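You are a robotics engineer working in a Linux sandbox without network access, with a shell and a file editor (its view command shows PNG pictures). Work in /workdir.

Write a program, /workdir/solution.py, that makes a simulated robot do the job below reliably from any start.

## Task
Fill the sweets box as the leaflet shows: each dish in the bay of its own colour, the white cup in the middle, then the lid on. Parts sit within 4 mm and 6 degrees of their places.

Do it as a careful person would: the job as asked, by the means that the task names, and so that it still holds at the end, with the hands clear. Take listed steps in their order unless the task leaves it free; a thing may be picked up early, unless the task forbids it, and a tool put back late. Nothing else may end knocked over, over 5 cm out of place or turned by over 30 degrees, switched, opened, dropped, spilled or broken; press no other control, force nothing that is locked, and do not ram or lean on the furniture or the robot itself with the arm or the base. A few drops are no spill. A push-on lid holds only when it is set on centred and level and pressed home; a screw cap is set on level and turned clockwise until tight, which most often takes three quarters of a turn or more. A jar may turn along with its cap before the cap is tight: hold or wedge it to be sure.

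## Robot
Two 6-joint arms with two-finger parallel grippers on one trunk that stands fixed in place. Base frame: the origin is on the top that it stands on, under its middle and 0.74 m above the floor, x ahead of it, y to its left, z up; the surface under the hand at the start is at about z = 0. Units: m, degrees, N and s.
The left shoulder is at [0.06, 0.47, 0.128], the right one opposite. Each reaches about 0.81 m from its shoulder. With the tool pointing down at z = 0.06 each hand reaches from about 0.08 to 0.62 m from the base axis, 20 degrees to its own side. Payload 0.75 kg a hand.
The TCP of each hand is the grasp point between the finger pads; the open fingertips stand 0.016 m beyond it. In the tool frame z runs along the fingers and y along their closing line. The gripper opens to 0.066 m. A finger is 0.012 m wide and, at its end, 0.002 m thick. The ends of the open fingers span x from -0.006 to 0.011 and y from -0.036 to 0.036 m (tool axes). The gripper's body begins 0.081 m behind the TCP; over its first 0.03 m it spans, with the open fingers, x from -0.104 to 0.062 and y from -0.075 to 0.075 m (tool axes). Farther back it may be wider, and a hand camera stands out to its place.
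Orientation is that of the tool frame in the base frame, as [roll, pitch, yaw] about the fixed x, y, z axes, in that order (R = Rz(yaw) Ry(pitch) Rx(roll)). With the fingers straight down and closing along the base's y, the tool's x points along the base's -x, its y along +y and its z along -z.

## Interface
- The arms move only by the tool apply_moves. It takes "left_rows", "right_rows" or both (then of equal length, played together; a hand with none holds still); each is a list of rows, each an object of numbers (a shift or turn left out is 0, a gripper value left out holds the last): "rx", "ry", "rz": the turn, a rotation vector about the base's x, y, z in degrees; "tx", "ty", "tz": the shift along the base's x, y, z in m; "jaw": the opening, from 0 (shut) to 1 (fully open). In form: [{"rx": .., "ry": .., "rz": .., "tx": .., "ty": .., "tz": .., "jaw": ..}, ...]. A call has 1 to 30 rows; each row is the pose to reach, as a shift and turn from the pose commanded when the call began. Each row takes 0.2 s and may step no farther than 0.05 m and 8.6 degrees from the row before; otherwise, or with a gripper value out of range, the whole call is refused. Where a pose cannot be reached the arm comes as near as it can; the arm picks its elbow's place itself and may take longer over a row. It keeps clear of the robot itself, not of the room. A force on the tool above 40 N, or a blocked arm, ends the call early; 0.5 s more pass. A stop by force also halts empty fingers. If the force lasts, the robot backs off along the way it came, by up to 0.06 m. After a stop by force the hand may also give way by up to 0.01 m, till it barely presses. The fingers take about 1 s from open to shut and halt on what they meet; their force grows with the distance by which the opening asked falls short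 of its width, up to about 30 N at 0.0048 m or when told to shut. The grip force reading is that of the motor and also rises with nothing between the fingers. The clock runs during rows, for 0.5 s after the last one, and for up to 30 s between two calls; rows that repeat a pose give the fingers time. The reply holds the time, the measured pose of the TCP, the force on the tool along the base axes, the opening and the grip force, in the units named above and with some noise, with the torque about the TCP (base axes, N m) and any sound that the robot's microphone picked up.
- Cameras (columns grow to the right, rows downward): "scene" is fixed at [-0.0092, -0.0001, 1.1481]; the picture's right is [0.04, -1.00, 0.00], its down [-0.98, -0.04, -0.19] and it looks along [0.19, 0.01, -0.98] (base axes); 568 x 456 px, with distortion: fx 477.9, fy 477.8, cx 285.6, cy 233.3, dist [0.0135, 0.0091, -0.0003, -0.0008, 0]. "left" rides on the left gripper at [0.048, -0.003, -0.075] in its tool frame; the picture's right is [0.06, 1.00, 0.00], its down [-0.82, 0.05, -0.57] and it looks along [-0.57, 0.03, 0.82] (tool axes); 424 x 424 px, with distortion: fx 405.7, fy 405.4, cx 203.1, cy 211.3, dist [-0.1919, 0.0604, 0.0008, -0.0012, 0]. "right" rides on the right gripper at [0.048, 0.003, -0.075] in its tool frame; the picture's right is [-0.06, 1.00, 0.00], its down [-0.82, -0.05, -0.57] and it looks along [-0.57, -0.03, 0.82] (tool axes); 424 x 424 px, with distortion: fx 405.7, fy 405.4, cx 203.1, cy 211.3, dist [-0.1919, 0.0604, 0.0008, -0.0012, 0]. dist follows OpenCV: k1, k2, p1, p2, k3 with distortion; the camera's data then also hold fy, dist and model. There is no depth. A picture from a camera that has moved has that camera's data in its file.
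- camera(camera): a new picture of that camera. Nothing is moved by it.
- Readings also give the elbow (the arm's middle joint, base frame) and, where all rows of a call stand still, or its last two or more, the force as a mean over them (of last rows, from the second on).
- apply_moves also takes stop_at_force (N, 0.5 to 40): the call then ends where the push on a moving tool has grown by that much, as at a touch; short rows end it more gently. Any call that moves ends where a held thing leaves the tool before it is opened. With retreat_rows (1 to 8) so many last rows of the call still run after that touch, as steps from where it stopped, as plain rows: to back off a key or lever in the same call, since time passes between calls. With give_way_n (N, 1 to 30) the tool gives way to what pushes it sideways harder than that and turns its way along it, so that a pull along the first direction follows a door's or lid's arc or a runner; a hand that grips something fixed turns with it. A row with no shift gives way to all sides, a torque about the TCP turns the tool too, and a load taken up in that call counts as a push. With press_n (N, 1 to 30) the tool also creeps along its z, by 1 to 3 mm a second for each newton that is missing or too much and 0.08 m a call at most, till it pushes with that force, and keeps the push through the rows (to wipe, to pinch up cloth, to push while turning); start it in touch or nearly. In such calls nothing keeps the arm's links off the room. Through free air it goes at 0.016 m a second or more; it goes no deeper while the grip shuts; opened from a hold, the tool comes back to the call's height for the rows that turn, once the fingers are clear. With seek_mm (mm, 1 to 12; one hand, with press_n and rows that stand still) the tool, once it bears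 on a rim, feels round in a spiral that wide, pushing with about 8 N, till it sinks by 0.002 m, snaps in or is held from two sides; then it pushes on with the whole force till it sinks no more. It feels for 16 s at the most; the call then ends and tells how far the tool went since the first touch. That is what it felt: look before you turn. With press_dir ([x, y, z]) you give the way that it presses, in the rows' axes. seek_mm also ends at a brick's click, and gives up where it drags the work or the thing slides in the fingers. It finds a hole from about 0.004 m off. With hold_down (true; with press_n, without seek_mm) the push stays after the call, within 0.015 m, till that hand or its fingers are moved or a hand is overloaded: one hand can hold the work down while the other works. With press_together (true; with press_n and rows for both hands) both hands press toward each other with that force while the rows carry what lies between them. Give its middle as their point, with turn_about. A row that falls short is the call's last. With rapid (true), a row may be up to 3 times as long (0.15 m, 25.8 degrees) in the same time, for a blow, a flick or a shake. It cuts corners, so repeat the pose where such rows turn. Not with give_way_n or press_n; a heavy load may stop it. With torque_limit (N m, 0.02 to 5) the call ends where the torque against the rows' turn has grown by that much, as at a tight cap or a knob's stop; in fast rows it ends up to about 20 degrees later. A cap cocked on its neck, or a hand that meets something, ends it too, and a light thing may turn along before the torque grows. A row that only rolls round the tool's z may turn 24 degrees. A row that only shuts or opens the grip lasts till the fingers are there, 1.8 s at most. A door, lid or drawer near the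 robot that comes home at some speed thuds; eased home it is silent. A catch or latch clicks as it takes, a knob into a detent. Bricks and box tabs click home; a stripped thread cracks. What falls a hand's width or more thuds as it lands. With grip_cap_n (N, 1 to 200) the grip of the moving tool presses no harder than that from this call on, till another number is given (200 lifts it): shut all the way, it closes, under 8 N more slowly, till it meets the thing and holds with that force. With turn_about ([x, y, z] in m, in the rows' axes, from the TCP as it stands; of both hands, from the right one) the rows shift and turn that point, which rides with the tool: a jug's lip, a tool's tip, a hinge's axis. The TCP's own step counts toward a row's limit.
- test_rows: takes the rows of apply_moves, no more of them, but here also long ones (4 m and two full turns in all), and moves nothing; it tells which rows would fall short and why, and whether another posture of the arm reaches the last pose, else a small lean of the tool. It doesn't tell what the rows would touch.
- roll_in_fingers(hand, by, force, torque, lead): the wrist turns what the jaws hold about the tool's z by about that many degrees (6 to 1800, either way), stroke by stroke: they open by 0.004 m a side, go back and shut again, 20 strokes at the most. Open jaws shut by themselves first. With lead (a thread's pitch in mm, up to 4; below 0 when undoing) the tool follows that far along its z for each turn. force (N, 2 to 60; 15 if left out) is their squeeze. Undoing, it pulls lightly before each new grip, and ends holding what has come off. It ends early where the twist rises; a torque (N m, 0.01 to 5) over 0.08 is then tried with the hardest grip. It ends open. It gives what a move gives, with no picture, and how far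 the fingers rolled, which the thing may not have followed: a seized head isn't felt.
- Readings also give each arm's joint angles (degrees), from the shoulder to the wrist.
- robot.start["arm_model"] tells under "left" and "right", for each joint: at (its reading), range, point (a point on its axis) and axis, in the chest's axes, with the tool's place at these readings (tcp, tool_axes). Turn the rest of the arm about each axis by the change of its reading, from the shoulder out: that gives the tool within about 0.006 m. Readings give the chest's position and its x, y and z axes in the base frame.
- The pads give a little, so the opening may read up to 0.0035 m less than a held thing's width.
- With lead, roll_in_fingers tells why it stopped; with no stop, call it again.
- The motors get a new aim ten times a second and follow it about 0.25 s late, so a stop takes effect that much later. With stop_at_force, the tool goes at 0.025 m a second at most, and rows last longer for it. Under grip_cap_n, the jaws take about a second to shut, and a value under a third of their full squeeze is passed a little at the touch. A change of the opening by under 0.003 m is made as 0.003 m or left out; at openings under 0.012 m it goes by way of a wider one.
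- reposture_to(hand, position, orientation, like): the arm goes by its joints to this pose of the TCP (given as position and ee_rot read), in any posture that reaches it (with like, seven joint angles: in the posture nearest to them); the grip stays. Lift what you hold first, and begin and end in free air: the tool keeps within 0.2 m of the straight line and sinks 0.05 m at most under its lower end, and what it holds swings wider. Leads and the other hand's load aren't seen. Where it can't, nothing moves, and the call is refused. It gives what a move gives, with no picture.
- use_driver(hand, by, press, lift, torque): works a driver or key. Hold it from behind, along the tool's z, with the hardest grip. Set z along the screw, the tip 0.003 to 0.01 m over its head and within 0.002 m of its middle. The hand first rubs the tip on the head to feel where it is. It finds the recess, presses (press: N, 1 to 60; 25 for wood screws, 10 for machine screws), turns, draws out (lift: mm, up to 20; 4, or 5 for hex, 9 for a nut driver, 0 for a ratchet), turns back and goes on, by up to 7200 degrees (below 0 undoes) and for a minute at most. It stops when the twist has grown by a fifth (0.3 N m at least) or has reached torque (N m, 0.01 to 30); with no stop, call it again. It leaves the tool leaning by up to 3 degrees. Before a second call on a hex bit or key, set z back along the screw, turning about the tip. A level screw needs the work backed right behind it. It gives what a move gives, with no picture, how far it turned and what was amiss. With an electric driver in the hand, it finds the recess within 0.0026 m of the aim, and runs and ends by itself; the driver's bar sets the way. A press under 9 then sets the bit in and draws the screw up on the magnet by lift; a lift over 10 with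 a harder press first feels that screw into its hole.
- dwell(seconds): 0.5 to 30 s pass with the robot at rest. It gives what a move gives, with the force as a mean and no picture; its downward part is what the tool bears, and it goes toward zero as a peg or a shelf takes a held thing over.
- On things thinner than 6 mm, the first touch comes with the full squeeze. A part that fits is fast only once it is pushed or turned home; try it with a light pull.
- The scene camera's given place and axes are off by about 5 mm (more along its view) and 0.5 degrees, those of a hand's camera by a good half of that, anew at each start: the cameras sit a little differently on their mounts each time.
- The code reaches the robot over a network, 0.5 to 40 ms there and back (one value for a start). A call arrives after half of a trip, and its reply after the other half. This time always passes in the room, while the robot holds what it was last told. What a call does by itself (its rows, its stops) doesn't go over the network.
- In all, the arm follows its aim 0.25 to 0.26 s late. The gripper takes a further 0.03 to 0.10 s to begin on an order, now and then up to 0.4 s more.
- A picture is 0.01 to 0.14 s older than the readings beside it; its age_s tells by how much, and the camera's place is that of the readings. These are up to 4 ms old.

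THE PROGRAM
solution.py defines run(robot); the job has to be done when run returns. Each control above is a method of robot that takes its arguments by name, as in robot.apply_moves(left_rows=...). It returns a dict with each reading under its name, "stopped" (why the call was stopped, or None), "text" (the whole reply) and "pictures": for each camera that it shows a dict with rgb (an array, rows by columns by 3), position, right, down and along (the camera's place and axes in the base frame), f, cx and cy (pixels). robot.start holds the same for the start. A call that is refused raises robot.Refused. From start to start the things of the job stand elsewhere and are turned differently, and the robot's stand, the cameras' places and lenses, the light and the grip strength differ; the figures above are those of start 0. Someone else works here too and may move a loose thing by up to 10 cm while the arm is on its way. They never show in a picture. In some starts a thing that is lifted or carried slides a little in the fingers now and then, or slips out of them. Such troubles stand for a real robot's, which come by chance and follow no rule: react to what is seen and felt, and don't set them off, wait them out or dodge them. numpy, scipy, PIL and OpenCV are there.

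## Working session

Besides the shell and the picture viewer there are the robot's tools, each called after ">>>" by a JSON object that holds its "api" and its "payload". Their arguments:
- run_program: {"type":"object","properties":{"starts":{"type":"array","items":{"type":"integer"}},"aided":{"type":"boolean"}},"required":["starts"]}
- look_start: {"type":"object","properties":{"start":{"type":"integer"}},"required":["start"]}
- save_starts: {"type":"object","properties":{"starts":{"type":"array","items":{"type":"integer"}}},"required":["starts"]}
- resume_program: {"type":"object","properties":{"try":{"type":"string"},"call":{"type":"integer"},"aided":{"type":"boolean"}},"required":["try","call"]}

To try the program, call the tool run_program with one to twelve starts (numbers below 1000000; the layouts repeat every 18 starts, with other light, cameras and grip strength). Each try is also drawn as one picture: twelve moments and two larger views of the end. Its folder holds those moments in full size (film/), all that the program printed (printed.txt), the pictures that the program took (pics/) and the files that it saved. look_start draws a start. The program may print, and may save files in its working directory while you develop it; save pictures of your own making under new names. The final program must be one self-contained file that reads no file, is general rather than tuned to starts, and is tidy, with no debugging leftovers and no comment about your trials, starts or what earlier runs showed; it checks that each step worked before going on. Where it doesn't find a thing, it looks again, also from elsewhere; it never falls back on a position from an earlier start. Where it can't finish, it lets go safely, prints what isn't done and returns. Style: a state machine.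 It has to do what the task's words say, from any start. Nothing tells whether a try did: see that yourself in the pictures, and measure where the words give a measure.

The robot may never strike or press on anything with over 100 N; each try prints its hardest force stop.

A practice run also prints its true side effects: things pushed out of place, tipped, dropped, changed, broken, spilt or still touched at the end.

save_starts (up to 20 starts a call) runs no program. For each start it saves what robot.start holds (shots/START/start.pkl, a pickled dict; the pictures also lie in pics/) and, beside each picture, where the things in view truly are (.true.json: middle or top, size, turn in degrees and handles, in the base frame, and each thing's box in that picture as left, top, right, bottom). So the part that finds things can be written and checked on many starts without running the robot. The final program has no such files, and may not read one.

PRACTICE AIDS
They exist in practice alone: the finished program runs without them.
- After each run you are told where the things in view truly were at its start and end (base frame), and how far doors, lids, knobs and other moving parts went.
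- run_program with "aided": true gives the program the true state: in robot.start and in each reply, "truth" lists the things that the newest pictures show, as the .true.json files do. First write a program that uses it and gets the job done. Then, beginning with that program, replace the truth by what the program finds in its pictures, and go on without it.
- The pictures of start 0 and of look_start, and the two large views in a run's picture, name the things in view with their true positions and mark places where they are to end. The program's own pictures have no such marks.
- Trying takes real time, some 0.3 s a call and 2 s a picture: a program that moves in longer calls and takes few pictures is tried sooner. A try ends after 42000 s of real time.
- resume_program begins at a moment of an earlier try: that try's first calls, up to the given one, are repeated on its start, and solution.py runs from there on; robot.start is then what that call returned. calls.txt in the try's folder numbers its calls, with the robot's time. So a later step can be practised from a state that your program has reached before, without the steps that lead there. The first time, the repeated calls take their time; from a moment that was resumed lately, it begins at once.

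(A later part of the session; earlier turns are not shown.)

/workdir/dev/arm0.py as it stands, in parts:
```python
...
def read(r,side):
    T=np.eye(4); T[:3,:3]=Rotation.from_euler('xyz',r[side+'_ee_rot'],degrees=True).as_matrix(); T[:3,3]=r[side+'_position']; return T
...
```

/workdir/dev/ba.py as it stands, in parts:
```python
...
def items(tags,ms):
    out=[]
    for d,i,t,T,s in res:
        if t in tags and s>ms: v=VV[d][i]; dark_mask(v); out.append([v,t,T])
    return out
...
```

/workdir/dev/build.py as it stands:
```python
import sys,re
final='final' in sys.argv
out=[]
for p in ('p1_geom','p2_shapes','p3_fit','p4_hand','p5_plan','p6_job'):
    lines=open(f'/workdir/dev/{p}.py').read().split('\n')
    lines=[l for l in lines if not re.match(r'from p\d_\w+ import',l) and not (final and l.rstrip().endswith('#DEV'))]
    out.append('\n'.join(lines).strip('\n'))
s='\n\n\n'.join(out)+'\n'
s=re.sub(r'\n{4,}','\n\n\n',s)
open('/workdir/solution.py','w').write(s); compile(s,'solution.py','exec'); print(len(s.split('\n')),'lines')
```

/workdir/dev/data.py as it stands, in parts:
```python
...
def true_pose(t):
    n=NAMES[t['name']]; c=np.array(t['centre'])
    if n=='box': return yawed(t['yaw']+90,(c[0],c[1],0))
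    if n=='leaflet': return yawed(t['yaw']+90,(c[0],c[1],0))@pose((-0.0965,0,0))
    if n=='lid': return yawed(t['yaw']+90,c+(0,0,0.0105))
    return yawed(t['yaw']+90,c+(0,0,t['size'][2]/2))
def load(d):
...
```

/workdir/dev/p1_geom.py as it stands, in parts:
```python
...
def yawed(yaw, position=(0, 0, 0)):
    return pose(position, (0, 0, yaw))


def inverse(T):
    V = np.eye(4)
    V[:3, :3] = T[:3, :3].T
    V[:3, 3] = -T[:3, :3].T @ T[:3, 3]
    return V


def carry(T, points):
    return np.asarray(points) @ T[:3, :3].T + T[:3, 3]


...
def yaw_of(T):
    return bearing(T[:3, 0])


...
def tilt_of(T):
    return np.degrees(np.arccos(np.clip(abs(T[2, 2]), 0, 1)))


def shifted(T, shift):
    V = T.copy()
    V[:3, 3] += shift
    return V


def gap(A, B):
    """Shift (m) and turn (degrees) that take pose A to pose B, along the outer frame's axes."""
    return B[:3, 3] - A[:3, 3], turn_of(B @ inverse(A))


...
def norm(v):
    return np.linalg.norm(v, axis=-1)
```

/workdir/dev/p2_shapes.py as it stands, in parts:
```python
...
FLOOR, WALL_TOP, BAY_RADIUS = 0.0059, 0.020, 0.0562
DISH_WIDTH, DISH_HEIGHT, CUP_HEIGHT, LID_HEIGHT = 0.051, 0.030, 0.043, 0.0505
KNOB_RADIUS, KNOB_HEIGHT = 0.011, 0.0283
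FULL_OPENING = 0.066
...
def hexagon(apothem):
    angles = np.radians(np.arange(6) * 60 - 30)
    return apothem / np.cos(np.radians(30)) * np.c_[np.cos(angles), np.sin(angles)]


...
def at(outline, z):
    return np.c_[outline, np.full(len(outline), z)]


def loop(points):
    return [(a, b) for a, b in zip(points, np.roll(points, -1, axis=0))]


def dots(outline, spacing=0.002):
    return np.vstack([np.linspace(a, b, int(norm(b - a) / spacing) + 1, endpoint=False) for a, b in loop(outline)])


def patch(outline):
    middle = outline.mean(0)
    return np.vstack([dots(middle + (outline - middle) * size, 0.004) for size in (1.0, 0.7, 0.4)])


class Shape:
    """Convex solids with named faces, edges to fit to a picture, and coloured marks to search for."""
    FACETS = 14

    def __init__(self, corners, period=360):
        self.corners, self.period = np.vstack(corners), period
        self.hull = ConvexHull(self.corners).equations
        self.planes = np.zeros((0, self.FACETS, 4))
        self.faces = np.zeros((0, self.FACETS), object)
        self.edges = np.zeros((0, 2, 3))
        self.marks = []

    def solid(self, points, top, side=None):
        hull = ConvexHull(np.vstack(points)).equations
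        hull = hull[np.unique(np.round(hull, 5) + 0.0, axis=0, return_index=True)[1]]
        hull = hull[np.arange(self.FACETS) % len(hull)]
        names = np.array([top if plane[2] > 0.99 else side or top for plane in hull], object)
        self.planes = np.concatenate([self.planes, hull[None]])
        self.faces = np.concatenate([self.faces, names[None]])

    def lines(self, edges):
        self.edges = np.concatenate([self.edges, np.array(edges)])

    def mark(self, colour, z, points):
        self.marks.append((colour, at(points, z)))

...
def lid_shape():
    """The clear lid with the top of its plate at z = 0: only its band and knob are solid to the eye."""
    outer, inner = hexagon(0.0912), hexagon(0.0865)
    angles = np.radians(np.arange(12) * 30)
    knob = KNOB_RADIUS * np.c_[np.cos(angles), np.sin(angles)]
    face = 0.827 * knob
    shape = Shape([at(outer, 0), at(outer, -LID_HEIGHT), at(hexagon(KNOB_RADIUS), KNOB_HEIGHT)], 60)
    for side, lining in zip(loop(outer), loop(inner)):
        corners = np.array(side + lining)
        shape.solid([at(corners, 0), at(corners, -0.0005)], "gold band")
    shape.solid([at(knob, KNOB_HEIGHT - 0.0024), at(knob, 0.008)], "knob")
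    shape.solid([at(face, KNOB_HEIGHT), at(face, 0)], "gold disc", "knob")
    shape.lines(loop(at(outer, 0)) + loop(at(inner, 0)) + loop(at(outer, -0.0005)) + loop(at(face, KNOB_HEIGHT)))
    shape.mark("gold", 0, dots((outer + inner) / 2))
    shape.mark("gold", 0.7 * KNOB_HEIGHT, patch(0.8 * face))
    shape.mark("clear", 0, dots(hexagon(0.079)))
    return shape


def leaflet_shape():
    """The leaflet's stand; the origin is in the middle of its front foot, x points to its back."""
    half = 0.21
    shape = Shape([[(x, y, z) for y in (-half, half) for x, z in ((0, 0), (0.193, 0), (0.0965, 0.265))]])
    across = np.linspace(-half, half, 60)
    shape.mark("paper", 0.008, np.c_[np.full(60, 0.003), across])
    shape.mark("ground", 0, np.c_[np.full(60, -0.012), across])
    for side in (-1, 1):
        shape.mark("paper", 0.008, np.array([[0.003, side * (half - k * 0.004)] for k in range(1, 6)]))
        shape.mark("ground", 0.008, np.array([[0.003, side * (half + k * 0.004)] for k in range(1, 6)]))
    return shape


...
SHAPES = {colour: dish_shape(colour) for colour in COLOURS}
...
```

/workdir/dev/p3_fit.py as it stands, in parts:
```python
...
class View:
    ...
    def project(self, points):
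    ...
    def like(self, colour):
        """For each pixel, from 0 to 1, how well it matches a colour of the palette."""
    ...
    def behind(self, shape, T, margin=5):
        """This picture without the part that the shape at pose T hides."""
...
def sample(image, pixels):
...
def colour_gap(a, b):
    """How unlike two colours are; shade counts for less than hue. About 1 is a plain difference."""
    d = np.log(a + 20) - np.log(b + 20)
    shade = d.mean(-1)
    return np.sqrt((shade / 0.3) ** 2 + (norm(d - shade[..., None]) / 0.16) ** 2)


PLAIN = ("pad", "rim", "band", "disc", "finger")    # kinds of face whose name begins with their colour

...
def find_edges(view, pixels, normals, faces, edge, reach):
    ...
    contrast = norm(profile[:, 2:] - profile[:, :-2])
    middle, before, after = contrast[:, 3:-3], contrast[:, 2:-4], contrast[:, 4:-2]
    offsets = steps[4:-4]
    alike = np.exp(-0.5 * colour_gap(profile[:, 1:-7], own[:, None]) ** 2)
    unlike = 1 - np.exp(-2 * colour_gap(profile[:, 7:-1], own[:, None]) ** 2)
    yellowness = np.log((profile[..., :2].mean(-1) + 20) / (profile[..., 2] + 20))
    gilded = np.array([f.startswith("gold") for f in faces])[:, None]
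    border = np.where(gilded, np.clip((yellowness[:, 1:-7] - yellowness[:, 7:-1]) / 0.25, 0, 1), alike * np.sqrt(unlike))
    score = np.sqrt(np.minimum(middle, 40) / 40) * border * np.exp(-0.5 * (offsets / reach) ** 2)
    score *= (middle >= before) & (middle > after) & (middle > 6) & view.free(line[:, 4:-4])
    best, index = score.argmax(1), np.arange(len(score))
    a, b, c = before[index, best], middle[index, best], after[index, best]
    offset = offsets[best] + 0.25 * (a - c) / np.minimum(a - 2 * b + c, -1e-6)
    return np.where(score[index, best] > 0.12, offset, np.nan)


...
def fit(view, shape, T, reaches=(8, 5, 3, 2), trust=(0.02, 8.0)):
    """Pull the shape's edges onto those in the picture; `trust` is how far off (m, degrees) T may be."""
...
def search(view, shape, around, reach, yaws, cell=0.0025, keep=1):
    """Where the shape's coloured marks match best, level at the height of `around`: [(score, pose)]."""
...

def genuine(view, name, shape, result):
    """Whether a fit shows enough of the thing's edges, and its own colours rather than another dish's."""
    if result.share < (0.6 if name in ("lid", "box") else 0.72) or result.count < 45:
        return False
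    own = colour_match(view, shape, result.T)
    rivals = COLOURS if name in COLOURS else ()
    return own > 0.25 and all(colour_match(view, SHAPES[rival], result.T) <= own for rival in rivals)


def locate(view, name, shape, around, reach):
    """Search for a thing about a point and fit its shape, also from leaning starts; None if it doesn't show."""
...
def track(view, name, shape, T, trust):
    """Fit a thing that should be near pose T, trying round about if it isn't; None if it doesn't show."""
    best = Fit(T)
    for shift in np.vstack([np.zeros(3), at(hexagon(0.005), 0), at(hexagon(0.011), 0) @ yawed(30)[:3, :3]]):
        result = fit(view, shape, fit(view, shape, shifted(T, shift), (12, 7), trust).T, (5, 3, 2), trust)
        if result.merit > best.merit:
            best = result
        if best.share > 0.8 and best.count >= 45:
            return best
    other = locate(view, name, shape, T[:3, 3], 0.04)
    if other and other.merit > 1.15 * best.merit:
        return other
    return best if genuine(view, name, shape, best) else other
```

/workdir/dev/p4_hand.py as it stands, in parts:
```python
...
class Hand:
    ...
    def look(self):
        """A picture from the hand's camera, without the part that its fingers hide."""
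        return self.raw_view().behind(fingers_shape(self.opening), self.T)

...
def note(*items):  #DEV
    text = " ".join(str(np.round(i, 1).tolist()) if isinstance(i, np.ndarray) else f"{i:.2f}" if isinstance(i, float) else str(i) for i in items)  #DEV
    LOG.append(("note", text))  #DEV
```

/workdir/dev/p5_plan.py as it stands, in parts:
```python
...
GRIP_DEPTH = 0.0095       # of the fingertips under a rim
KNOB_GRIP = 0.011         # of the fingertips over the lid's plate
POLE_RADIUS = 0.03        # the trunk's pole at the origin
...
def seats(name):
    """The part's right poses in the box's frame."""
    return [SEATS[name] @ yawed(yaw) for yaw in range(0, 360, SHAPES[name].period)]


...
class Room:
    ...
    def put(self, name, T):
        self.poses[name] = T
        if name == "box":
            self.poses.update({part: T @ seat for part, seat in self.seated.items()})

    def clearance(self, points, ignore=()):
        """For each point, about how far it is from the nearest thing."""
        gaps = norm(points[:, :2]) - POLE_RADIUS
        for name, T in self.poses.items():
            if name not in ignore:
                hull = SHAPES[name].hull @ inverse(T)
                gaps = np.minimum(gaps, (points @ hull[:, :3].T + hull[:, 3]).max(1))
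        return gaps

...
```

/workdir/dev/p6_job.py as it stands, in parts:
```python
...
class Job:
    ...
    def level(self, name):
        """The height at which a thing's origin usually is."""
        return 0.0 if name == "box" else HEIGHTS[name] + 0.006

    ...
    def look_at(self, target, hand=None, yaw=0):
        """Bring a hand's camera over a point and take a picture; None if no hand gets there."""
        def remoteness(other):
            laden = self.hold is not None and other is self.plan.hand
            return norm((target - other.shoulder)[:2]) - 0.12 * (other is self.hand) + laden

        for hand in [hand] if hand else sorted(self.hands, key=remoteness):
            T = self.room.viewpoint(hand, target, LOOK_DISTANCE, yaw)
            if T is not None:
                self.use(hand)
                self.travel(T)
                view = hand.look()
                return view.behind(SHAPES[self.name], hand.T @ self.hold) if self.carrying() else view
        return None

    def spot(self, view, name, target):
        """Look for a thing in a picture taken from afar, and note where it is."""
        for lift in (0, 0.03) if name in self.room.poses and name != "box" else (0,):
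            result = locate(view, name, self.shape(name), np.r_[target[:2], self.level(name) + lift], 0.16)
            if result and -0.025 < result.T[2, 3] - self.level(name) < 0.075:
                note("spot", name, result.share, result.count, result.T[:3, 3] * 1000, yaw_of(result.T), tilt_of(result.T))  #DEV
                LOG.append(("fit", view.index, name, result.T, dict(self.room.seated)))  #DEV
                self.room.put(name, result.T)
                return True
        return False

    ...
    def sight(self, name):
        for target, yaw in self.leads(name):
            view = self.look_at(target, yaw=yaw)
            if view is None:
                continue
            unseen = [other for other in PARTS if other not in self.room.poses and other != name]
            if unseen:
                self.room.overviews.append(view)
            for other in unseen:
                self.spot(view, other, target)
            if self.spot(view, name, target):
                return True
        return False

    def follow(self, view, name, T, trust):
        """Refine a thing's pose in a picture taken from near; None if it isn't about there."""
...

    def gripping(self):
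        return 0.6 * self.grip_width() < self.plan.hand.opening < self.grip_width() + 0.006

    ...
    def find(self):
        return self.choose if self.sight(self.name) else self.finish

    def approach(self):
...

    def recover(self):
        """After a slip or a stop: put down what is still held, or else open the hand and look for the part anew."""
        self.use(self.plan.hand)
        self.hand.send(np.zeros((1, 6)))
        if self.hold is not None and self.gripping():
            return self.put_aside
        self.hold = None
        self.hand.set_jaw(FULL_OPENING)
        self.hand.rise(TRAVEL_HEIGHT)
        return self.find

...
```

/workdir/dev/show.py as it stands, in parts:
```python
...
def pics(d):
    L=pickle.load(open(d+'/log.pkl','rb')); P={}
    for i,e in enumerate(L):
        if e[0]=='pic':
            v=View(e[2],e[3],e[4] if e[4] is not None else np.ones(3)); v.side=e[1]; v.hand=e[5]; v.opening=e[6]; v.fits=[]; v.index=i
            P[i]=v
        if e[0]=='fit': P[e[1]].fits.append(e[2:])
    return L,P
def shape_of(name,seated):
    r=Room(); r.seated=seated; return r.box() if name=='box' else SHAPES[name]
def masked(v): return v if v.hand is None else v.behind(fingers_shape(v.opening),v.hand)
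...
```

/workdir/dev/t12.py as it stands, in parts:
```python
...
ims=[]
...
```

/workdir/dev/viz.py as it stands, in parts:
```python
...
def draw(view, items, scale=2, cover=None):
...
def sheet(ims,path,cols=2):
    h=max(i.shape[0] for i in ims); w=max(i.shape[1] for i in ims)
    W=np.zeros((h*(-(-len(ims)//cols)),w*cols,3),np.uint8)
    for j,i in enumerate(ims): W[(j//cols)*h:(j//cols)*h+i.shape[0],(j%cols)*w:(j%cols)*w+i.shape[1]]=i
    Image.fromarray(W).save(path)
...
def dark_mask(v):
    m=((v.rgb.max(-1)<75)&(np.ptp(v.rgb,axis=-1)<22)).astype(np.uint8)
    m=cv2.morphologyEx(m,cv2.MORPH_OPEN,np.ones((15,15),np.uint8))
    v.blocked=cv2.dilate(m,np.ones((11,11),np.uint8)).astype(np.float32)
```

View /tmp/a.png

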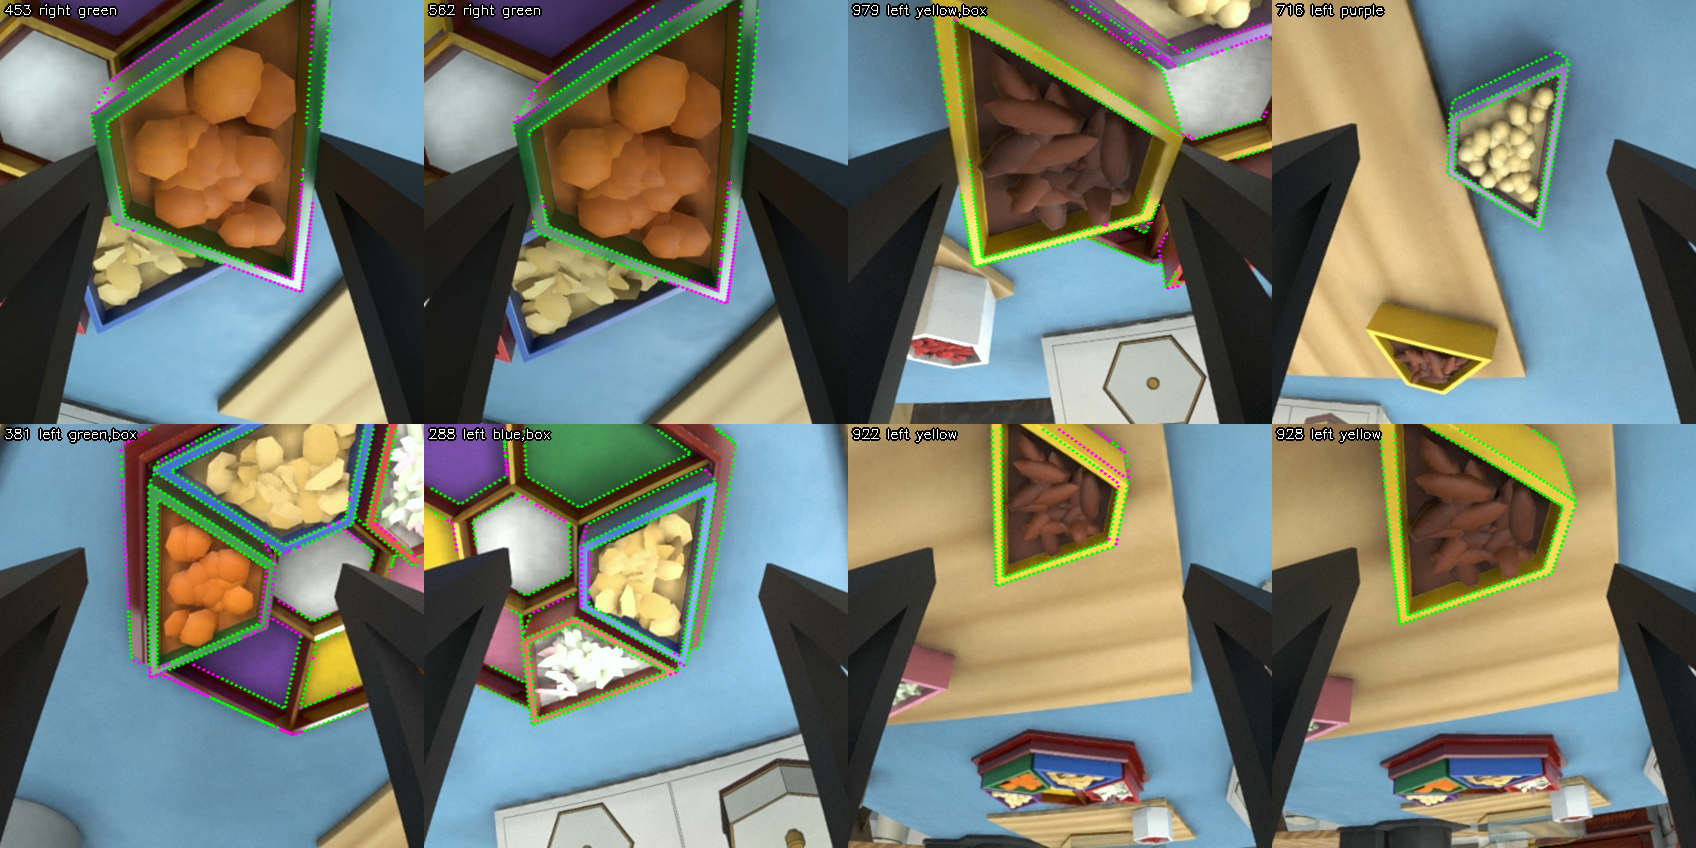

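```bash
cd /workdir/dev
python - <<'E'
import re
s=open('p2_shapes.py').read()
s=s.replace("DISH_WIDTH, DISH_HEIGHT, CUP_HEIGHT, LID_HEIGHT = 0.051, 0.030, 0.043, 0.0505","DISH_WIDTH, DISH_HEIGHT, CUP_HEIGHT, LID_HEIGHT = 0.051, 0.030, 0.043, 0.0538")
s=s.replace("KNOB_RADIUS, KNOB_HEIGHT = 0.011, 0.0283","KNOB_RADIUS, KNOB_HEIGHT = 0.013, 0.0252")
s=s.replace('''    FACETS = 14

    def __init__(self, corners, period=360):
        self.corners, self.period = np.vstack(corners), period
        self.hull = ConvexHull(self.corners).equations
        self.planes = np.zeros((0, self.FACETS, 4))
        self.faces = np.zeros((0, self.FACETS), object)
''','''
    def __init__(self, corners, period=360, facets=8):
        self.corners, self.period, self.facets = np.vstack(corners), period, facets
        self.hull = ConvexHull(self.corners).equations
        self.planes = np.zeros((0, facets, 4))
        self.faces = np.zeros((0, facets), object)
''')
s=s.replace("        hull = hull[np.arange(self.FACETS) % len(hull)]\n","        assert len(hull) <= self.facets, (top, len(hull))  #DEV\n        hull = hull[np.arange(self.facets) % len(hull)]\n")
a=s.index("    angles = np.radians(np.arange(12) * 30)\n"); b=s.index("def leaflet_shape")
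s=s[:a]+'''    angles = np.radians(np.arange(24) * 15)
    circle = np.c_[np.cos(angles), np.sin(angles)]
    foot, shoulder, face = at(KNOB_RADIUS * circle, 0.0086), at(KNOB_RADIUS * circle, 0.022), at(0.01 * circle, KNOB_HEIGHT)
    shape = Shape([at(outer, 0), at(outer, -LID_HEIGHT), at(hexagon(KNOB_RADIUS), KNOB_HEIGHT)], 60, 26)
    for side, lining in zip(loop(outer), loop(inner)):
        corners = np.array(side + lining)
        shape.solid([at(corners, 0), at(corners, -0.0005)], "gold band")
    shape.lines(loop(at(outer, 0)) + loop(at(inner, 0)) + loop(at(outer, -0.0005)))
    for lower, upper in ((foot, shoulder), (shoulder, face)):
        shape.solid([lower, upper], "gold knob")
        shape.lines(loop(lower) + list(zip(lower, upper)))
    shape.lines(loop(face))
    shape.mark("gold", 0, dots((outer + inner) / 2))
    shape.mark("gold", 0.8 * KNOB_HEIGHT, patch(0.008 * circle))
    shape.mark("clear", 0, dots(hexagon(0.079)))
    return shape


'''+s[b:]
open('p2_shapes.py','w').write(s)
s=open('p3_fit.py').read()
s=s.replace('"band", "disc", "finger")','"band", "knob", "finger")')
open('p3_fit.py','w').write(s)
E
python -c "
import p2_shapes"; cat t12.py
```

```text
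from data import *
import time
ims=[]
for st in (1,2,3,4):
    V=load(f'../runs/005_start{st}'); out=[]
    for v in V[9:]:
        dark_mask(v); Tt=true_pose(v.truth[v.tag]); t0=time.time()
        f=locate(v,v.tag,SHAPES[v.tag],np.r_[Tt[:2,3],{'box':0,'lid':0.058,'white':0.046}.get(v.tag,0.034)],0.15)
        out.append(f"{v.tag[:3]} {f.share:.2f}/{time.time()-t0:.1f}s"+(str(np.degrees(f.T[:2,2]).round()) if v.tag=='lid' else '') if f else v.tag+' NONE')
        for n in PARTS+('box',):
            if n==v.tag: continue
            f=locate(v,n,SHAPES[n],np.r_[Tt[:2,3],{'box':0,'lid':0.058,'white':0.046}.get(n,0.034)],0.15)
            if f and n in v.truth and norm((f.T-true_pose(v.truth[n]))[:2,3])>0.03: out.append(f'FALSE {n} {f.share:.2f}')
    print(st,' '.join(out))
```

```bash
cd /workdir/dev; python - <<'E'
s=open('p3_fit.py').read()
s=s.replace('''    score = np.sqrt(np.minimum(middle, 40) / 40) * border''','''    if reach <= 3:
        # Glare can rob a face of its colour: near the model's edge, any plain border will do.
        border = np.maximum(border, GLARE * np.clip(colour_gap(profile[:, 1:-7], profile[:, 7:-1]), 0, 1))
    score = np.sqrt(np.minimum(middle, 40) / 40) * border''')
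s=s.replace('PLAIN = (','GLARE = 0.3\nPLAIN = (')
open('p3_fit.py','w').write(s)
E
cat > t20.py <<'E'
from show import *
import p3_fit,time
rng=np.random.default_rng(0)
def cases(run):
    L,P=pics('/workdir/runs/'+run)
    for i,v in P.items():
        w=masked(v)
        for name,T,seated in v.fits:
            s=shape_of(name,seated); yield i,w,name,s,T
            if name!='box': w=w.behind(s,T,3)
if __name__=='__main__':
  C=[c for c in cases(sys.argv[1]) if c[2]!='lid'][::2]
  for g in (0,0.3):
    p3_fit.GLARE=g; rng=np.random.default_rng(0); good={};bad={}; t0=time.time()
    for i,w,name,s,T in C:
        k='box' if name=='box' else 'dish'
        r=fit(w,s,T,(5,3,2),(0.005,3)); good.setdefault(k,[]).append(r.share)
        for _ in range(3):
            d=rng.normal(size=3)*(0.012,0.012,0.004); T1=shifted(T,d)@yawed(rng.normal()*8)
            q=fit(w,s,fit(w,s,T1,(12,7),(0.005,3)).T,(5,3,2),(0.005,3))
            if norm(gap(q.T,r.T)[0])>0.003 and q.count>=45: bad.setdefault(k,[]).append(q.share)
    for k in good: print(g,k,len(good[k]),'good',np.percentile(good[k],[0,2,10,50]).round(2),len(bad[k]),'bad',np.percentile(bad[k],[50,90,98,100]).round(2),round(time.time()-t0))
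E
python t20.py 008_start0
```

```text
0 box 20 good [0.65 0.66 0.72 0.8 ] 32 bad [0.24 0.36 0.46 0.51] 12
0 dish 76 good [0.68 0.71 0.76 0.91] 125 bad [0.32 0.54 0.69 0.75] 12
0.3 box 20 good [0.67 0.7  0.77 0.86] 38 bad [0.29 0.44 0.52 0.53] 12
0.3 dish 76 good [0.74 0.8  0.83 0.93] 150 bad [0.35 0.63 0.74 0.82] 12
```

```bash
cd /workdir/dev; cat > t21.py <<'E'
from t20 import *
L,P=pics('/workdir/runs/008_start0'); ims=[]
T=[v for v in P.values() if v.index==1389][0].fits[0][1]
for i,v in P.items():
    if 1389<=i<=1460 and v.fits:
        t0=time.time(); w=masked(v); r=track(w,'lid',SHAPES['lid'],T,(0.006,3.0)); T=r.T
        print(i,round(r.share,2),r.count,(T[:3,3]*1000).round(1),round(yaw_of(T),1),round(tilt_of(T),1),(r.spread*[1e3,1e3,1e3,1,1,1]).round(1),round(time.time()-t0,1))
        ims.append(draw(w,[(SHAPES['lid'],T)],1))
sheet([ims[k] for k in (0,1,4,-1)],'/tmp/a.png',4)
E
python t21.py; python t12.py
```

```text
1389 1.0 132 [ 314.3 -413.2   63. ] 35.1 0.2 [0.1 0.1 0.2 0.1 0.1 0.2] 0.1
1395 1.0 122 [ 314.9 -413.4   62.9] 34.7 0.1 [0.1 0.2 0.3 0.1 0.1 0.2] 0.0
1401 1.0 105 [ 314.6 -412.9   63.6] 34.7 0.2 [0.1 0.3 0.4 0.2 0.1 0.2] 0.0
1407 1.0 96 [ 314.6 -413.2   63.4] 34.7 0.2 [0.1 0.3 0.5 0.2 0.1 0.2] 0.0
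1413 1.0 130 [ 314.6 -413.4   63.1] 34.6 0.2 [0.1 0.2 0.3 0.1 0.1 0.2] 0.0
1419 1.0 129 [ 314.4 -412.8   63.2] 34.5 0.2 [0.1 0.2 0.3 0.1 0.1 0.2] 0.0
1425 0.98 112 [ 314.5 -412.9   63.5] 34.6 0.3 [0.1 0.3 0.4 0.1 0.1 0.2] 0.0
1431 1.0 123 [ 314.6 -412.9   63.2] 34.5 0.3 [0.1 0.2 0.3 0.1 0.1 0.2] 0.0
1437 1.0 116 [ 314.5 -412.9   63.5] 34.6 0.2 [0.1 0.3 0.4 0.1 0.1 0.2] 0.0
1443 1.0 117 [ 314.3 -412.9   63.3] 34.6 0.2 [0.1 0.3 0.4 0.1 0.1 0.2] 0.0
1458 1.0 323 [ 314.1 -410.    64.1] 35.9 0.3 [0.1 0.1 0.2 0.2 0.2 0.1] 0.1
1 red 0.99/0.1s red 0.94/0.1s blu 0.99/0.1s blu 0.93/0.1s gre 0.97/0.1s gre 0.93/0.1s pur 0.99/0.1s pur 0.90/0.5s yel 1.00/0.1s yel 0.91/0.5s pin 0.99/0.1s pin 1.00/0.1s box 0.88/0.3s box 0.97/0.2s box 0.95/0.2s FALSE red 0.73 box 0.95/0.2s whi 0.98/0.0s whi 0.95/0.0s lid 1.00/0.1s[ 2. -3.] lid 0.92/0.7s[ 2. -3.] lid 1.00/0.1s[ 2. -3.]
2 red 0.99/0.1s red 0.95/0.1s blu 0.99/0.1s blu 0.94/0.2s gre 0.95/0.1s gre 0.95/0.1s pur 0.98/0.1s pur 0.85/0.5s yel 1.00/0.1s yel 1.00/0.1s pin 0.99/0.1s pin 1.00/0.1s box 0.89/0.3s box 0.96/0.2s box 0.92/0.2s FALSE red 0.81 box 0.95/0.2s whi 1.00/0.0s whi 0.99/0.0s lid 0.95/0.1s[ 2. -3.] lid NONE lid NONE
3 red 0.99/0.1s red 0.98/0.1s blu 0.98/0.1s blu 0.92/0.5s gre 0.97/0.1s gre 0.97/0.1s pur 0.98/0.1s pur 0.94/0.1s yel 0.99/0.1s yel 0.95/0.1s pin 0.98/0.1s pin 1.00/0.1s box 0.97/0.2s box 0.97/0.2s box 0.96/0.2s box 0.93/0.2s whi 1.00/0.0s whi 1.00/0.0s lid 0.99/0.1s[-1.  3.] lid 1.00/0.2s[-1.  4.] lid 1.00/0.1s[-1.  3.]
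4 red 0.99/0.1s red 0.99/0.1s blu 1.00/0.1s blu 1.00/0.1s gre 0.92/0.1s gre 0.96/0.1s pur 0.97/0.1s pur 0.96/0.1s yel 1.00/0.1s yel 1.00/0.1s pin 0.99/0.1s pin 1.00/0.1s box 0.94/0.2s box 0.97/0.2s box 0.94/0.2s box 0.96/0.2s whi 0.99/0.0s whi 1.00/0.0s lid 0.98/0.1s[-2. -1.] lid 0.62/0.8s[ 5. -6.] lid 1.00/0.1s[-2. -0.]
```

View /tmp/a.png

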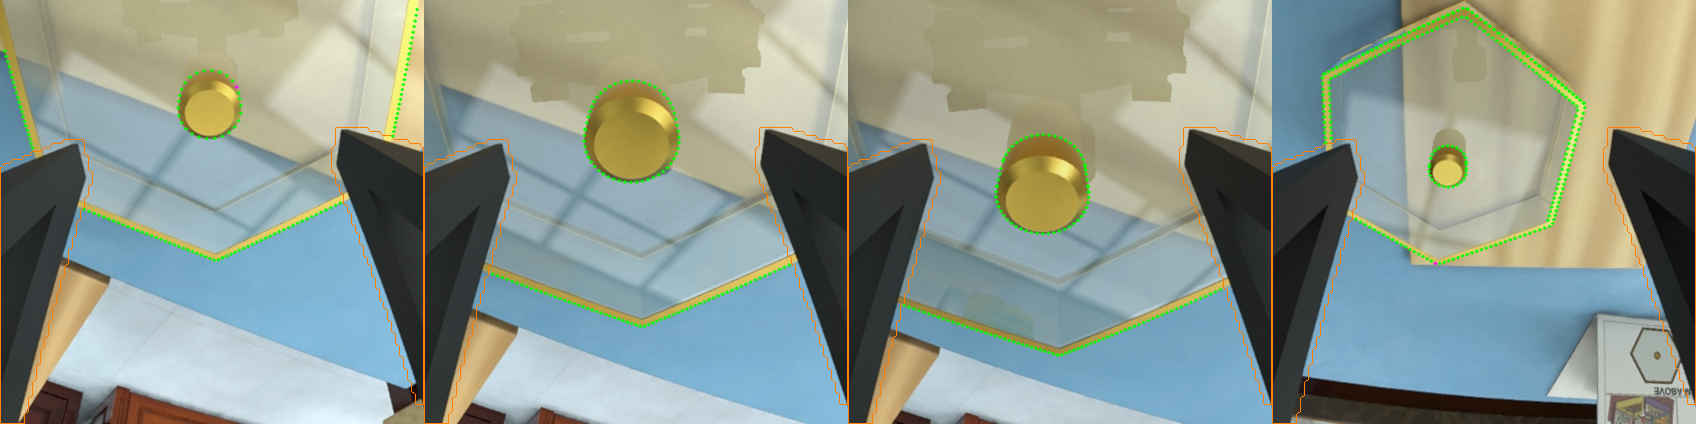

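```bash
cd /workdir/dev; cat > t22.py <<'E'
from data import *
ims=[]
for st,k,n in ((1,23,'red'),(2,23,'red'),(2,28,'lid'),(2,29,'lid'),(4,28,'lid'),(2,27,'lid')):
    V=load(f'../runs/005_start{st}'); v=V[k]; dark_mask(v); Tt=true_pose(v.truth[v.tag])
    around=np.r_[Tt[:2,3],{'box':0,'lid':0.06,'white':0.046}.get(n,0.034)]
    f=locate(v,n,SHAPES[n],around,0.15); s=search(v,SHAPES[n],around,0.15,np.arange(0,SHAPES[n].period,5),keep=2)
    T=f.T if f else s[0][1]
    print(st,k,v.tag,f and (round(f.share,2),f.count),[round(x[0],2) for x in s],[(c,round(float(sample(v.like(c),v.project(carry(T,p))).mean()),2)) for c,p in SHAPES[n].marks],T[:3,3].round(3),round(tilt_of(T)))
    ims.append(draw(v,[(SHAPES[n],T)],1.3))
sheet(ims,'/tmp/a.png',3)
E
python t22.py
```

```text
1 23 box (0.73, 89) [0.62, 0.46] [('red', 0.51), ('red sweets', 0.83)] [ 0.341 -0.126  0.024] 2
2 23 box (0.81, 121) [0.6, 0.46] [('red', 0.52), ('red sweets', 0.74)] [ 0.358 -0.118  0.034] 7
2 28 lid None [0.5, 0.32] [('gold', 0.25), ('gold', 0.69), ('clear', 1.0)] [ 0.382 -0.282  0.06 ] 0
2 29 lid None [0.38, 0.28] [('gold', 0.18), ('gold', 0.38), ('clear', 0.95)] [ 0.385 -0.275  0.06 ] 0
4 28 lid (1.0, 332) [0.6, 0.4] [('gold', 0.57), ('gold', 0.23), ('clear', 1.0)] [ 0.423 -0.331  0.071] 2
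2 27 lid (0.95, 297) [0.46, 0.3] [('gold', 0.31), ('gold', 0.11), ('clear', 1.0)] [ 0.374 -0.275  0.072] 4
```

View /tmp/a.png

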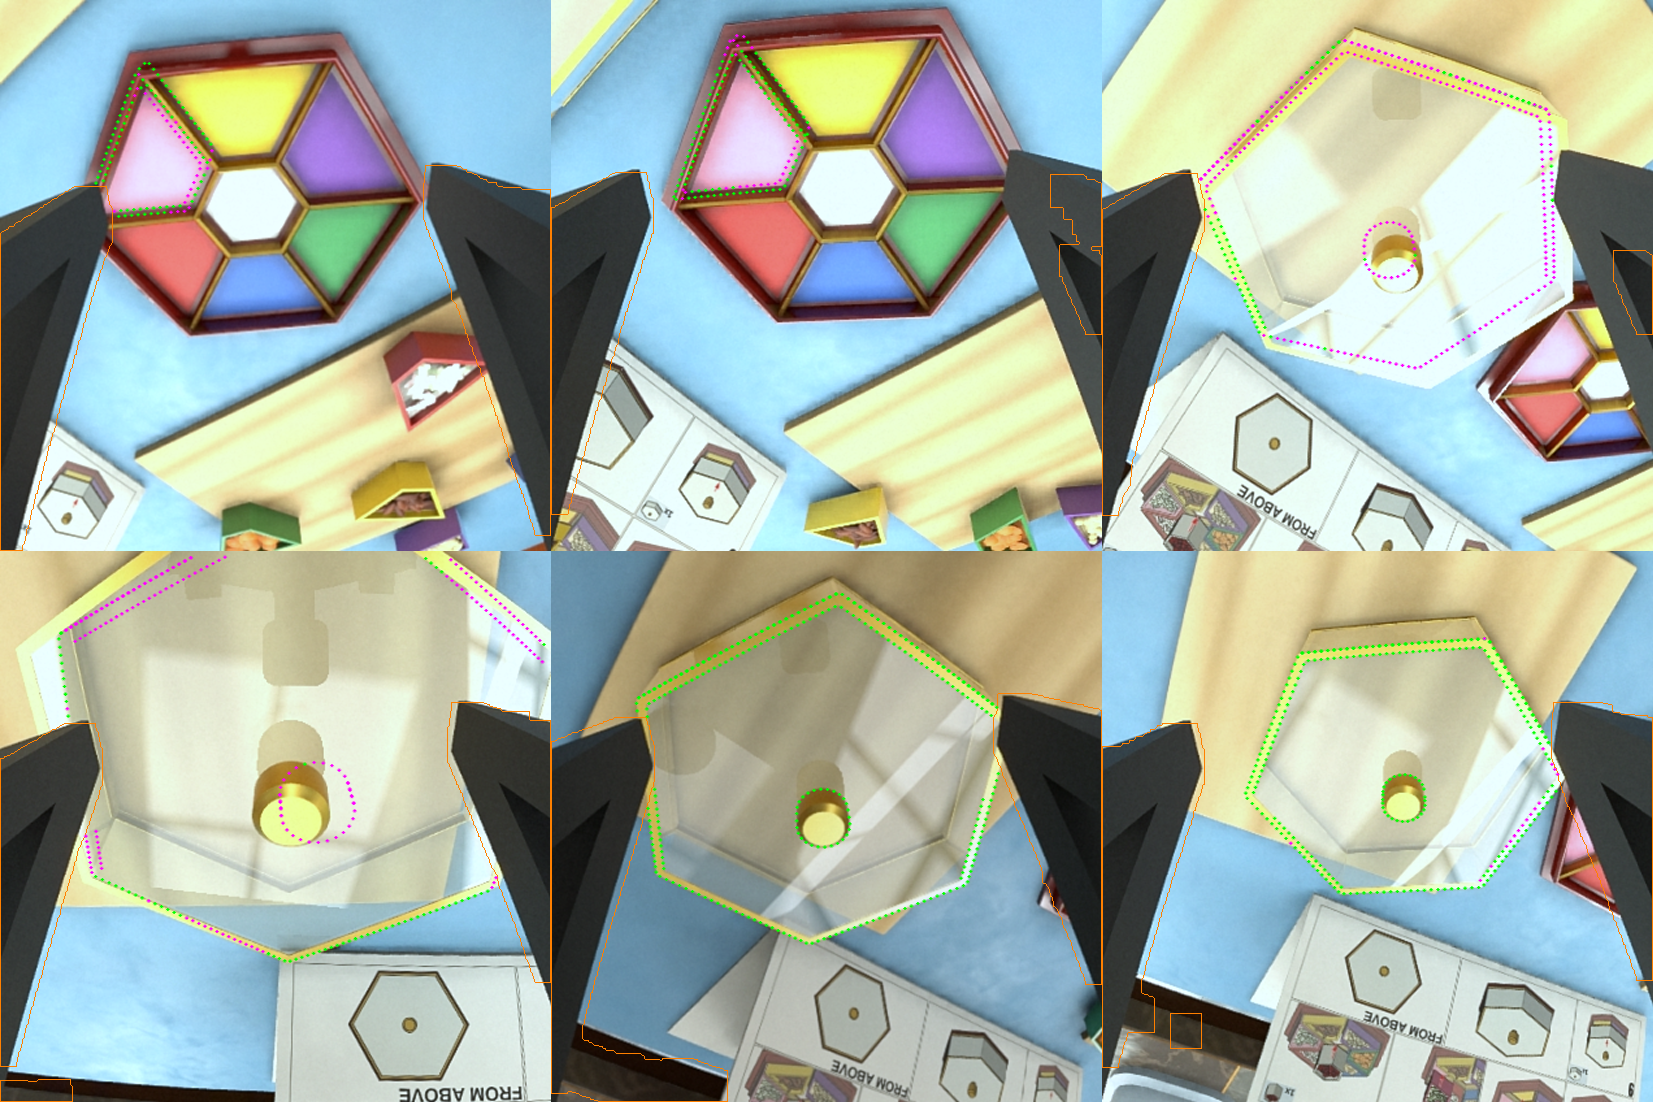

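```bash
cd /workdir/dev; python - <<'E'
s=open('p3_fit.py').read()
s=s.replace('''def genuine(view, name, shape, result):
    """Whether a fit shows enough of the thing's edges, and its own colours rather than another dish's."""
    if result.share < (0.6 if name in ("lid", "box") else 0.72) or result.count < 45:
        return False''','''def genuine(view, name, shape, result, leeway=0.0):
    """Whether a fit shows enough of the thing's edges, and its own colours rather than another dish's."""
    if result.share + leeway < (0.68 if name in ("lid", "box") else 0.78) or result.count < 45:
        return False''')
s=s.replace("return best if genuine(view, name, shape, best) else other","return best if genuine(view, name, shape, best, 0.1) else other")
s=s.replace("if best.share > 0.8 and best.count >= 45:","if best.share > 0.84 and best.count >= 45:")
open('p3_fit.py','w').write(s)

s=open('p5_plan.py').read()
s=s.replace("KNOB_GRIP = 0.011 ","KNOB_GRIP = 0.007 ")
s=s.replace('''    def clearance(self''','''    def in_box(self, T):
        return "box" in self.poses and norm((T - self.poses["box"])[:2, 3]) < 0.09

    def judge(self, name):
        """Whether a part sits in its place, as it and the box were last seen."""
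        seen = inverse(self.poses["box"]) @ self.poses[name]
        seat = min(seats(name), key=lambda T: norm(gap(T, seen)[1]))
        shift, turn = gap(seat, seen)
        note("SEAT", name, shift * 1000, turn)  #DEV
        self.seated.pop(name, None)
        if norm(shift[:2]) < 0.0033 and -0.006 < shift[2] < 0.003 and norm(turn[:2]) < 4.5 and abs(turn[2]) < 4:
            self.seated[name] = shifted(seat @ yawed(turn[2]), np.clip(shift, -0.0012, 0.0012) * (1, 1, 0))
        return name in self.seated

    def clearance(self''')
open('p5_plan.py','w').write(s)

s=open('p6_job.py').read()
s=s.replace('''            if result and -0.025 < result.T[2, 3] - self.level(name) < 0.075:
''','''            if result and name != "box" and self.room.in_box(result.T) and (result.share < 0.86 or not self.tries[name]):
                continue    # an empty bay can look much like a dish
            if result and -0.025 < result.T[2, 3] - self.level(name) < 0.075:
''')
a=s.index("        view = hand.look()\n        T = self.follow(view, name, self.room.poses[name], (0.004, 3.0))"); b=s.index("    def recover")
s=s[:a]+'''        return self.choose if self.sits(hand.look(), name) else self.find

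'''+s[b:]
s=s.replace('''    def gripping(self):''','''    def sits(self, view, name):
        """Whether the picture shows a part in its place in the box."""
        self.room.seated.pop(name, None)
        T = self.follow(view, name, self.room.poses[name], (0.004, 3.0))
        box = None if T is None else self.follow(view.behind(SHAPES[name], T, 2), "box", self.room.poses["box"], (0.005, 1.5))
        if box is None:
            return False
        self.room.put("box", box)
        self.room.put(name, T)
        return self.room.judge(name)

    def gripping(self):''')
s=s.replace('''        return self.choose if self.sight(self.name) else self.finish
''','''        """Look for the part anew; it may well be in its place."""
        view = self.sight(self.name)
        if view and self.room.in_box(self.room.poses[self.name]):
            self.sits(view, self.name)
        return self.choose if view else self.finish
''')
s=s.replace('''            if self.spot(view, name, target):
                return True
        return False
''','''            if self.spot(view, name, target):
                return view
        return None
''')
open('p6_job.py','w').write(s)
E
python build.py
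```

```text
1316 lines
```

>>> {"api": "run_program", "payload": {"starts": [0,1,2]}}

```text
start 0: the program ran to its end; ended at 708 s after 455 calls; force stops 0; side effects: none; picture: runs/009_start0/film.png
truly, at the start (base frame, m): lacquer sweets box middle [0.323, -0.035, 0.01], turned -88.0 degrees; candied coconut dish middle [0.125, 0.288, 0.015], turned -54.0 degrees; candied ginger dish middle [0.121, 0.142, 0.015], turned -93.0 degrees; candied kumquat dish middle [0.405, 0.188, 0.025], turned 90.0 degrees; candied lotus seed dish middle [0.284, 0.409, 0.02], turned -20.0 degrees; candied tamarind dish middle [0.427, 0.322, 0.025], turned 68.0 degrees; candied winter melon dish middle [0.266, 0.219, 0.025], turned -158.0 degrees; melon seed cup middle [0.408, -0.207, 0.032], turned 98.0 degrees; sweets box lid middle [0.31, -0.415, 0.05], turned -176.0 degrees; sweet dish board middle [0.325, 0.25, 0.005], turned -90.0 degrees; sweets box leaflet middle [0.615, 0.011, 0.133], turned -91.0 degrees; sweets lid board middle [0.302, -0.325, 0.005], turned -82.0 degrees
truly, at the end (base frame, m): lacquer sweets box middle [0.342, -0.023, 0.01], turned -69.0 degrees; candied coconut dish middle [0.394, -0.003, 0.021], turned -69.0 degrees; candied ginger dish middle [0.351, 0.031, 0.021], turned -9.0 degrees; candied kumquat dish middle [0.3, 0.012, 0.021], turned 51.0 degrees; candied lotus seed dish middle [0.29, -0.042, 0.021], turned 112.0 degrees; candied tamarind dish middle [0.333, -0.078, 0.021], turned 171.0 degrees; candied winter melon dish middle [0.385, -0.058, 0.021], turned -129.0 degrees; melon seed cup middle [0.343, -0.022, 0.028], turned 111.0 degrees; sweets box lid middle [0.12, -0.121, 0.04], turned -90.0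 degrees; sweets lid board middle [0.302, -0.325, 0.005], turned -82.0 degrees; sweet dish board middle [0.325, 0.25, 0.005], turned -90.0 degrees
Not in place: the lid
tries [1, 1, 1, 1, 1, 3, 1, 7] t 708.2

start 1: the program ran to its end; ended at 531 s after 350 calls; force stops 0; side effects: none; picture: runs/009_start1/film.png
truly, at the start (base frame, m): lacquer sweets box middle [0.308, -0.067, 0.01], turned -89.0 degrees; candied coconut dish middle [0.275, 0.104, 0.025], turned 18.0 degrees; candied ginger dish middle [0.209, 0.286, 0.021], turned -50.0 degrees; candied kumquat dish middle [0.499, 0.204, 0.025], turned -9.0 degrees; candied lotus seed dish middle [0.359, 0.364, 0.019], turned -158.0 degrees; candied tamarind dish middle [0.35, 0.24, 0.025], turned -40.0 degrees; candied winter melon dish middle [0.174, 0.13, 0.015], turned 75.0 degrees; melon seed cup middle [0.5, -0.083, 0.022], turned 179.0 degrees; sweets box lid middle [0.418, -0.434, 0.049], turned -176.0 degrees; sweet dish board middle [0.375, 0.2, 0.005], turned -90.0 degrees; sweets box leaflet middle [0.645, -0.096, 0.133], turned -91.0 degrees; sweets lid board middle [0.337, -0.338, 0.005], turned -87.0 degrees
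truly, at the end (base frame, m): lacquer sweets box middle [0.312, -0.063, 0.01], turned -89.0 degrees; candied coconut dish middle [0.369, -0.062, 0.021], turned -88.0 degrees; candied ginger dish middle [0.339, -0.015, 0.021], turned -28.0 degrees; candied kumquat dish middle [0.283, -0.017, 0.021], turned 31.0 degrees; candied lotus seed dish middle [0.255, -0.066, 0.021], turned 91.0 degrees; candied tamarind dish middle [0.286, -0.114, 0.021], turned 152.0 degrees; candied winter melon dish middle [0.342, -0.111, 0.021], turned -149.0 degrees; melon seed cup middle [0.5, -0.083, 0.022], turned 179.0 degrees; sweets box lid middle [0.418, -0.434, 0.049], turned -176.0 degrees; sweets lid board middle [0.337, -0.338, 0.005], turned -87.0 degrees; sweet dish board middle [0.375, 0.2, 0.005], turned -90.0 degrees
Not in place: the pink dish, the white cup, the lid
tries [1, 1, 1, 1, 1, 7, 0, 0] t 530.9

start 2: the program ran to its end; ended at 622 s after 395 calls; force stops 0; side effects: none; picture: runs/009_start2/film.png
truly, at the start (base frame, m): lacquer sweets box middle [0.358, -0.061, 0.01], turned -94.0 degrees; candied coconut dish middle [0.257, 0.12, 0.025], turned -80.0 degrees; candied ginger dish middle [0.215, 0.318, 0.023], turned 20.0 degrees; candied kumquat dish middle [0.445, 0.299, 0.025], turned 76.0 degrees; candied lotus seed dish middle [0.36, 0.336, 0.025], turned -94.0 degrees; candied tamarind dish middle [0.546, 0.206, 0.022], turned -178.0 degrees; candied winter melon dish middle [0.169, 0.116, 0.015], turned -85.0 degrees; sweets box lid middle [0.39, -0.29, 0.05], turned 1.0 degrees; sweet dish board middle [0.376, 0.206, 0.005], turned -90.0 degrees; sweets box leaflet middle [0.659, -0.084, 0.133], turned -91.0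 degrees; sweets lid board middle [0.364, -0.336, 0.005], turned -86.0 degrees
truly, at the end (base frame, m): lacquer sweets box middle [0.361, -0.06, 0.01], turned -93.0 degrees; candied coconut dish middle [0.418, -0.063, 0.021], turned -93.0 degrees; candied ginger dish middle [0.392, -0.013, 0.021], turned -32.0 degrees; candied kumquat dish middle [0.336, -0.011, 0.021], turned 27.0 degrees; candied lotus seed dish middle [0.305, -0.058, 0.021], turned 87.0 degrees; candied tamarind dish middle [0.331, -0.108, 0.021], turned 147.0 degrees; candied winter melon dish middle [0.388, -0.11, 0.021], turned -153.0 degrees; melon seed cup middle [0.189, -0.36, 0.026], turned -93.0 degrees; sweets box lid middle [0.39, -0.29, 0.05], turned 1.0 degrees; sweets lid board middle [0.364, -0.336, 0.005], turned -86.0 degrees; sweet dish board middle [0.376, 0.206, 0.005], turned -90.0 degrees
Not in place: the pink dish, the white cup, the lid
tries [2, 1, 1, 1, 1, 4, 0, 0] t 622.4
```

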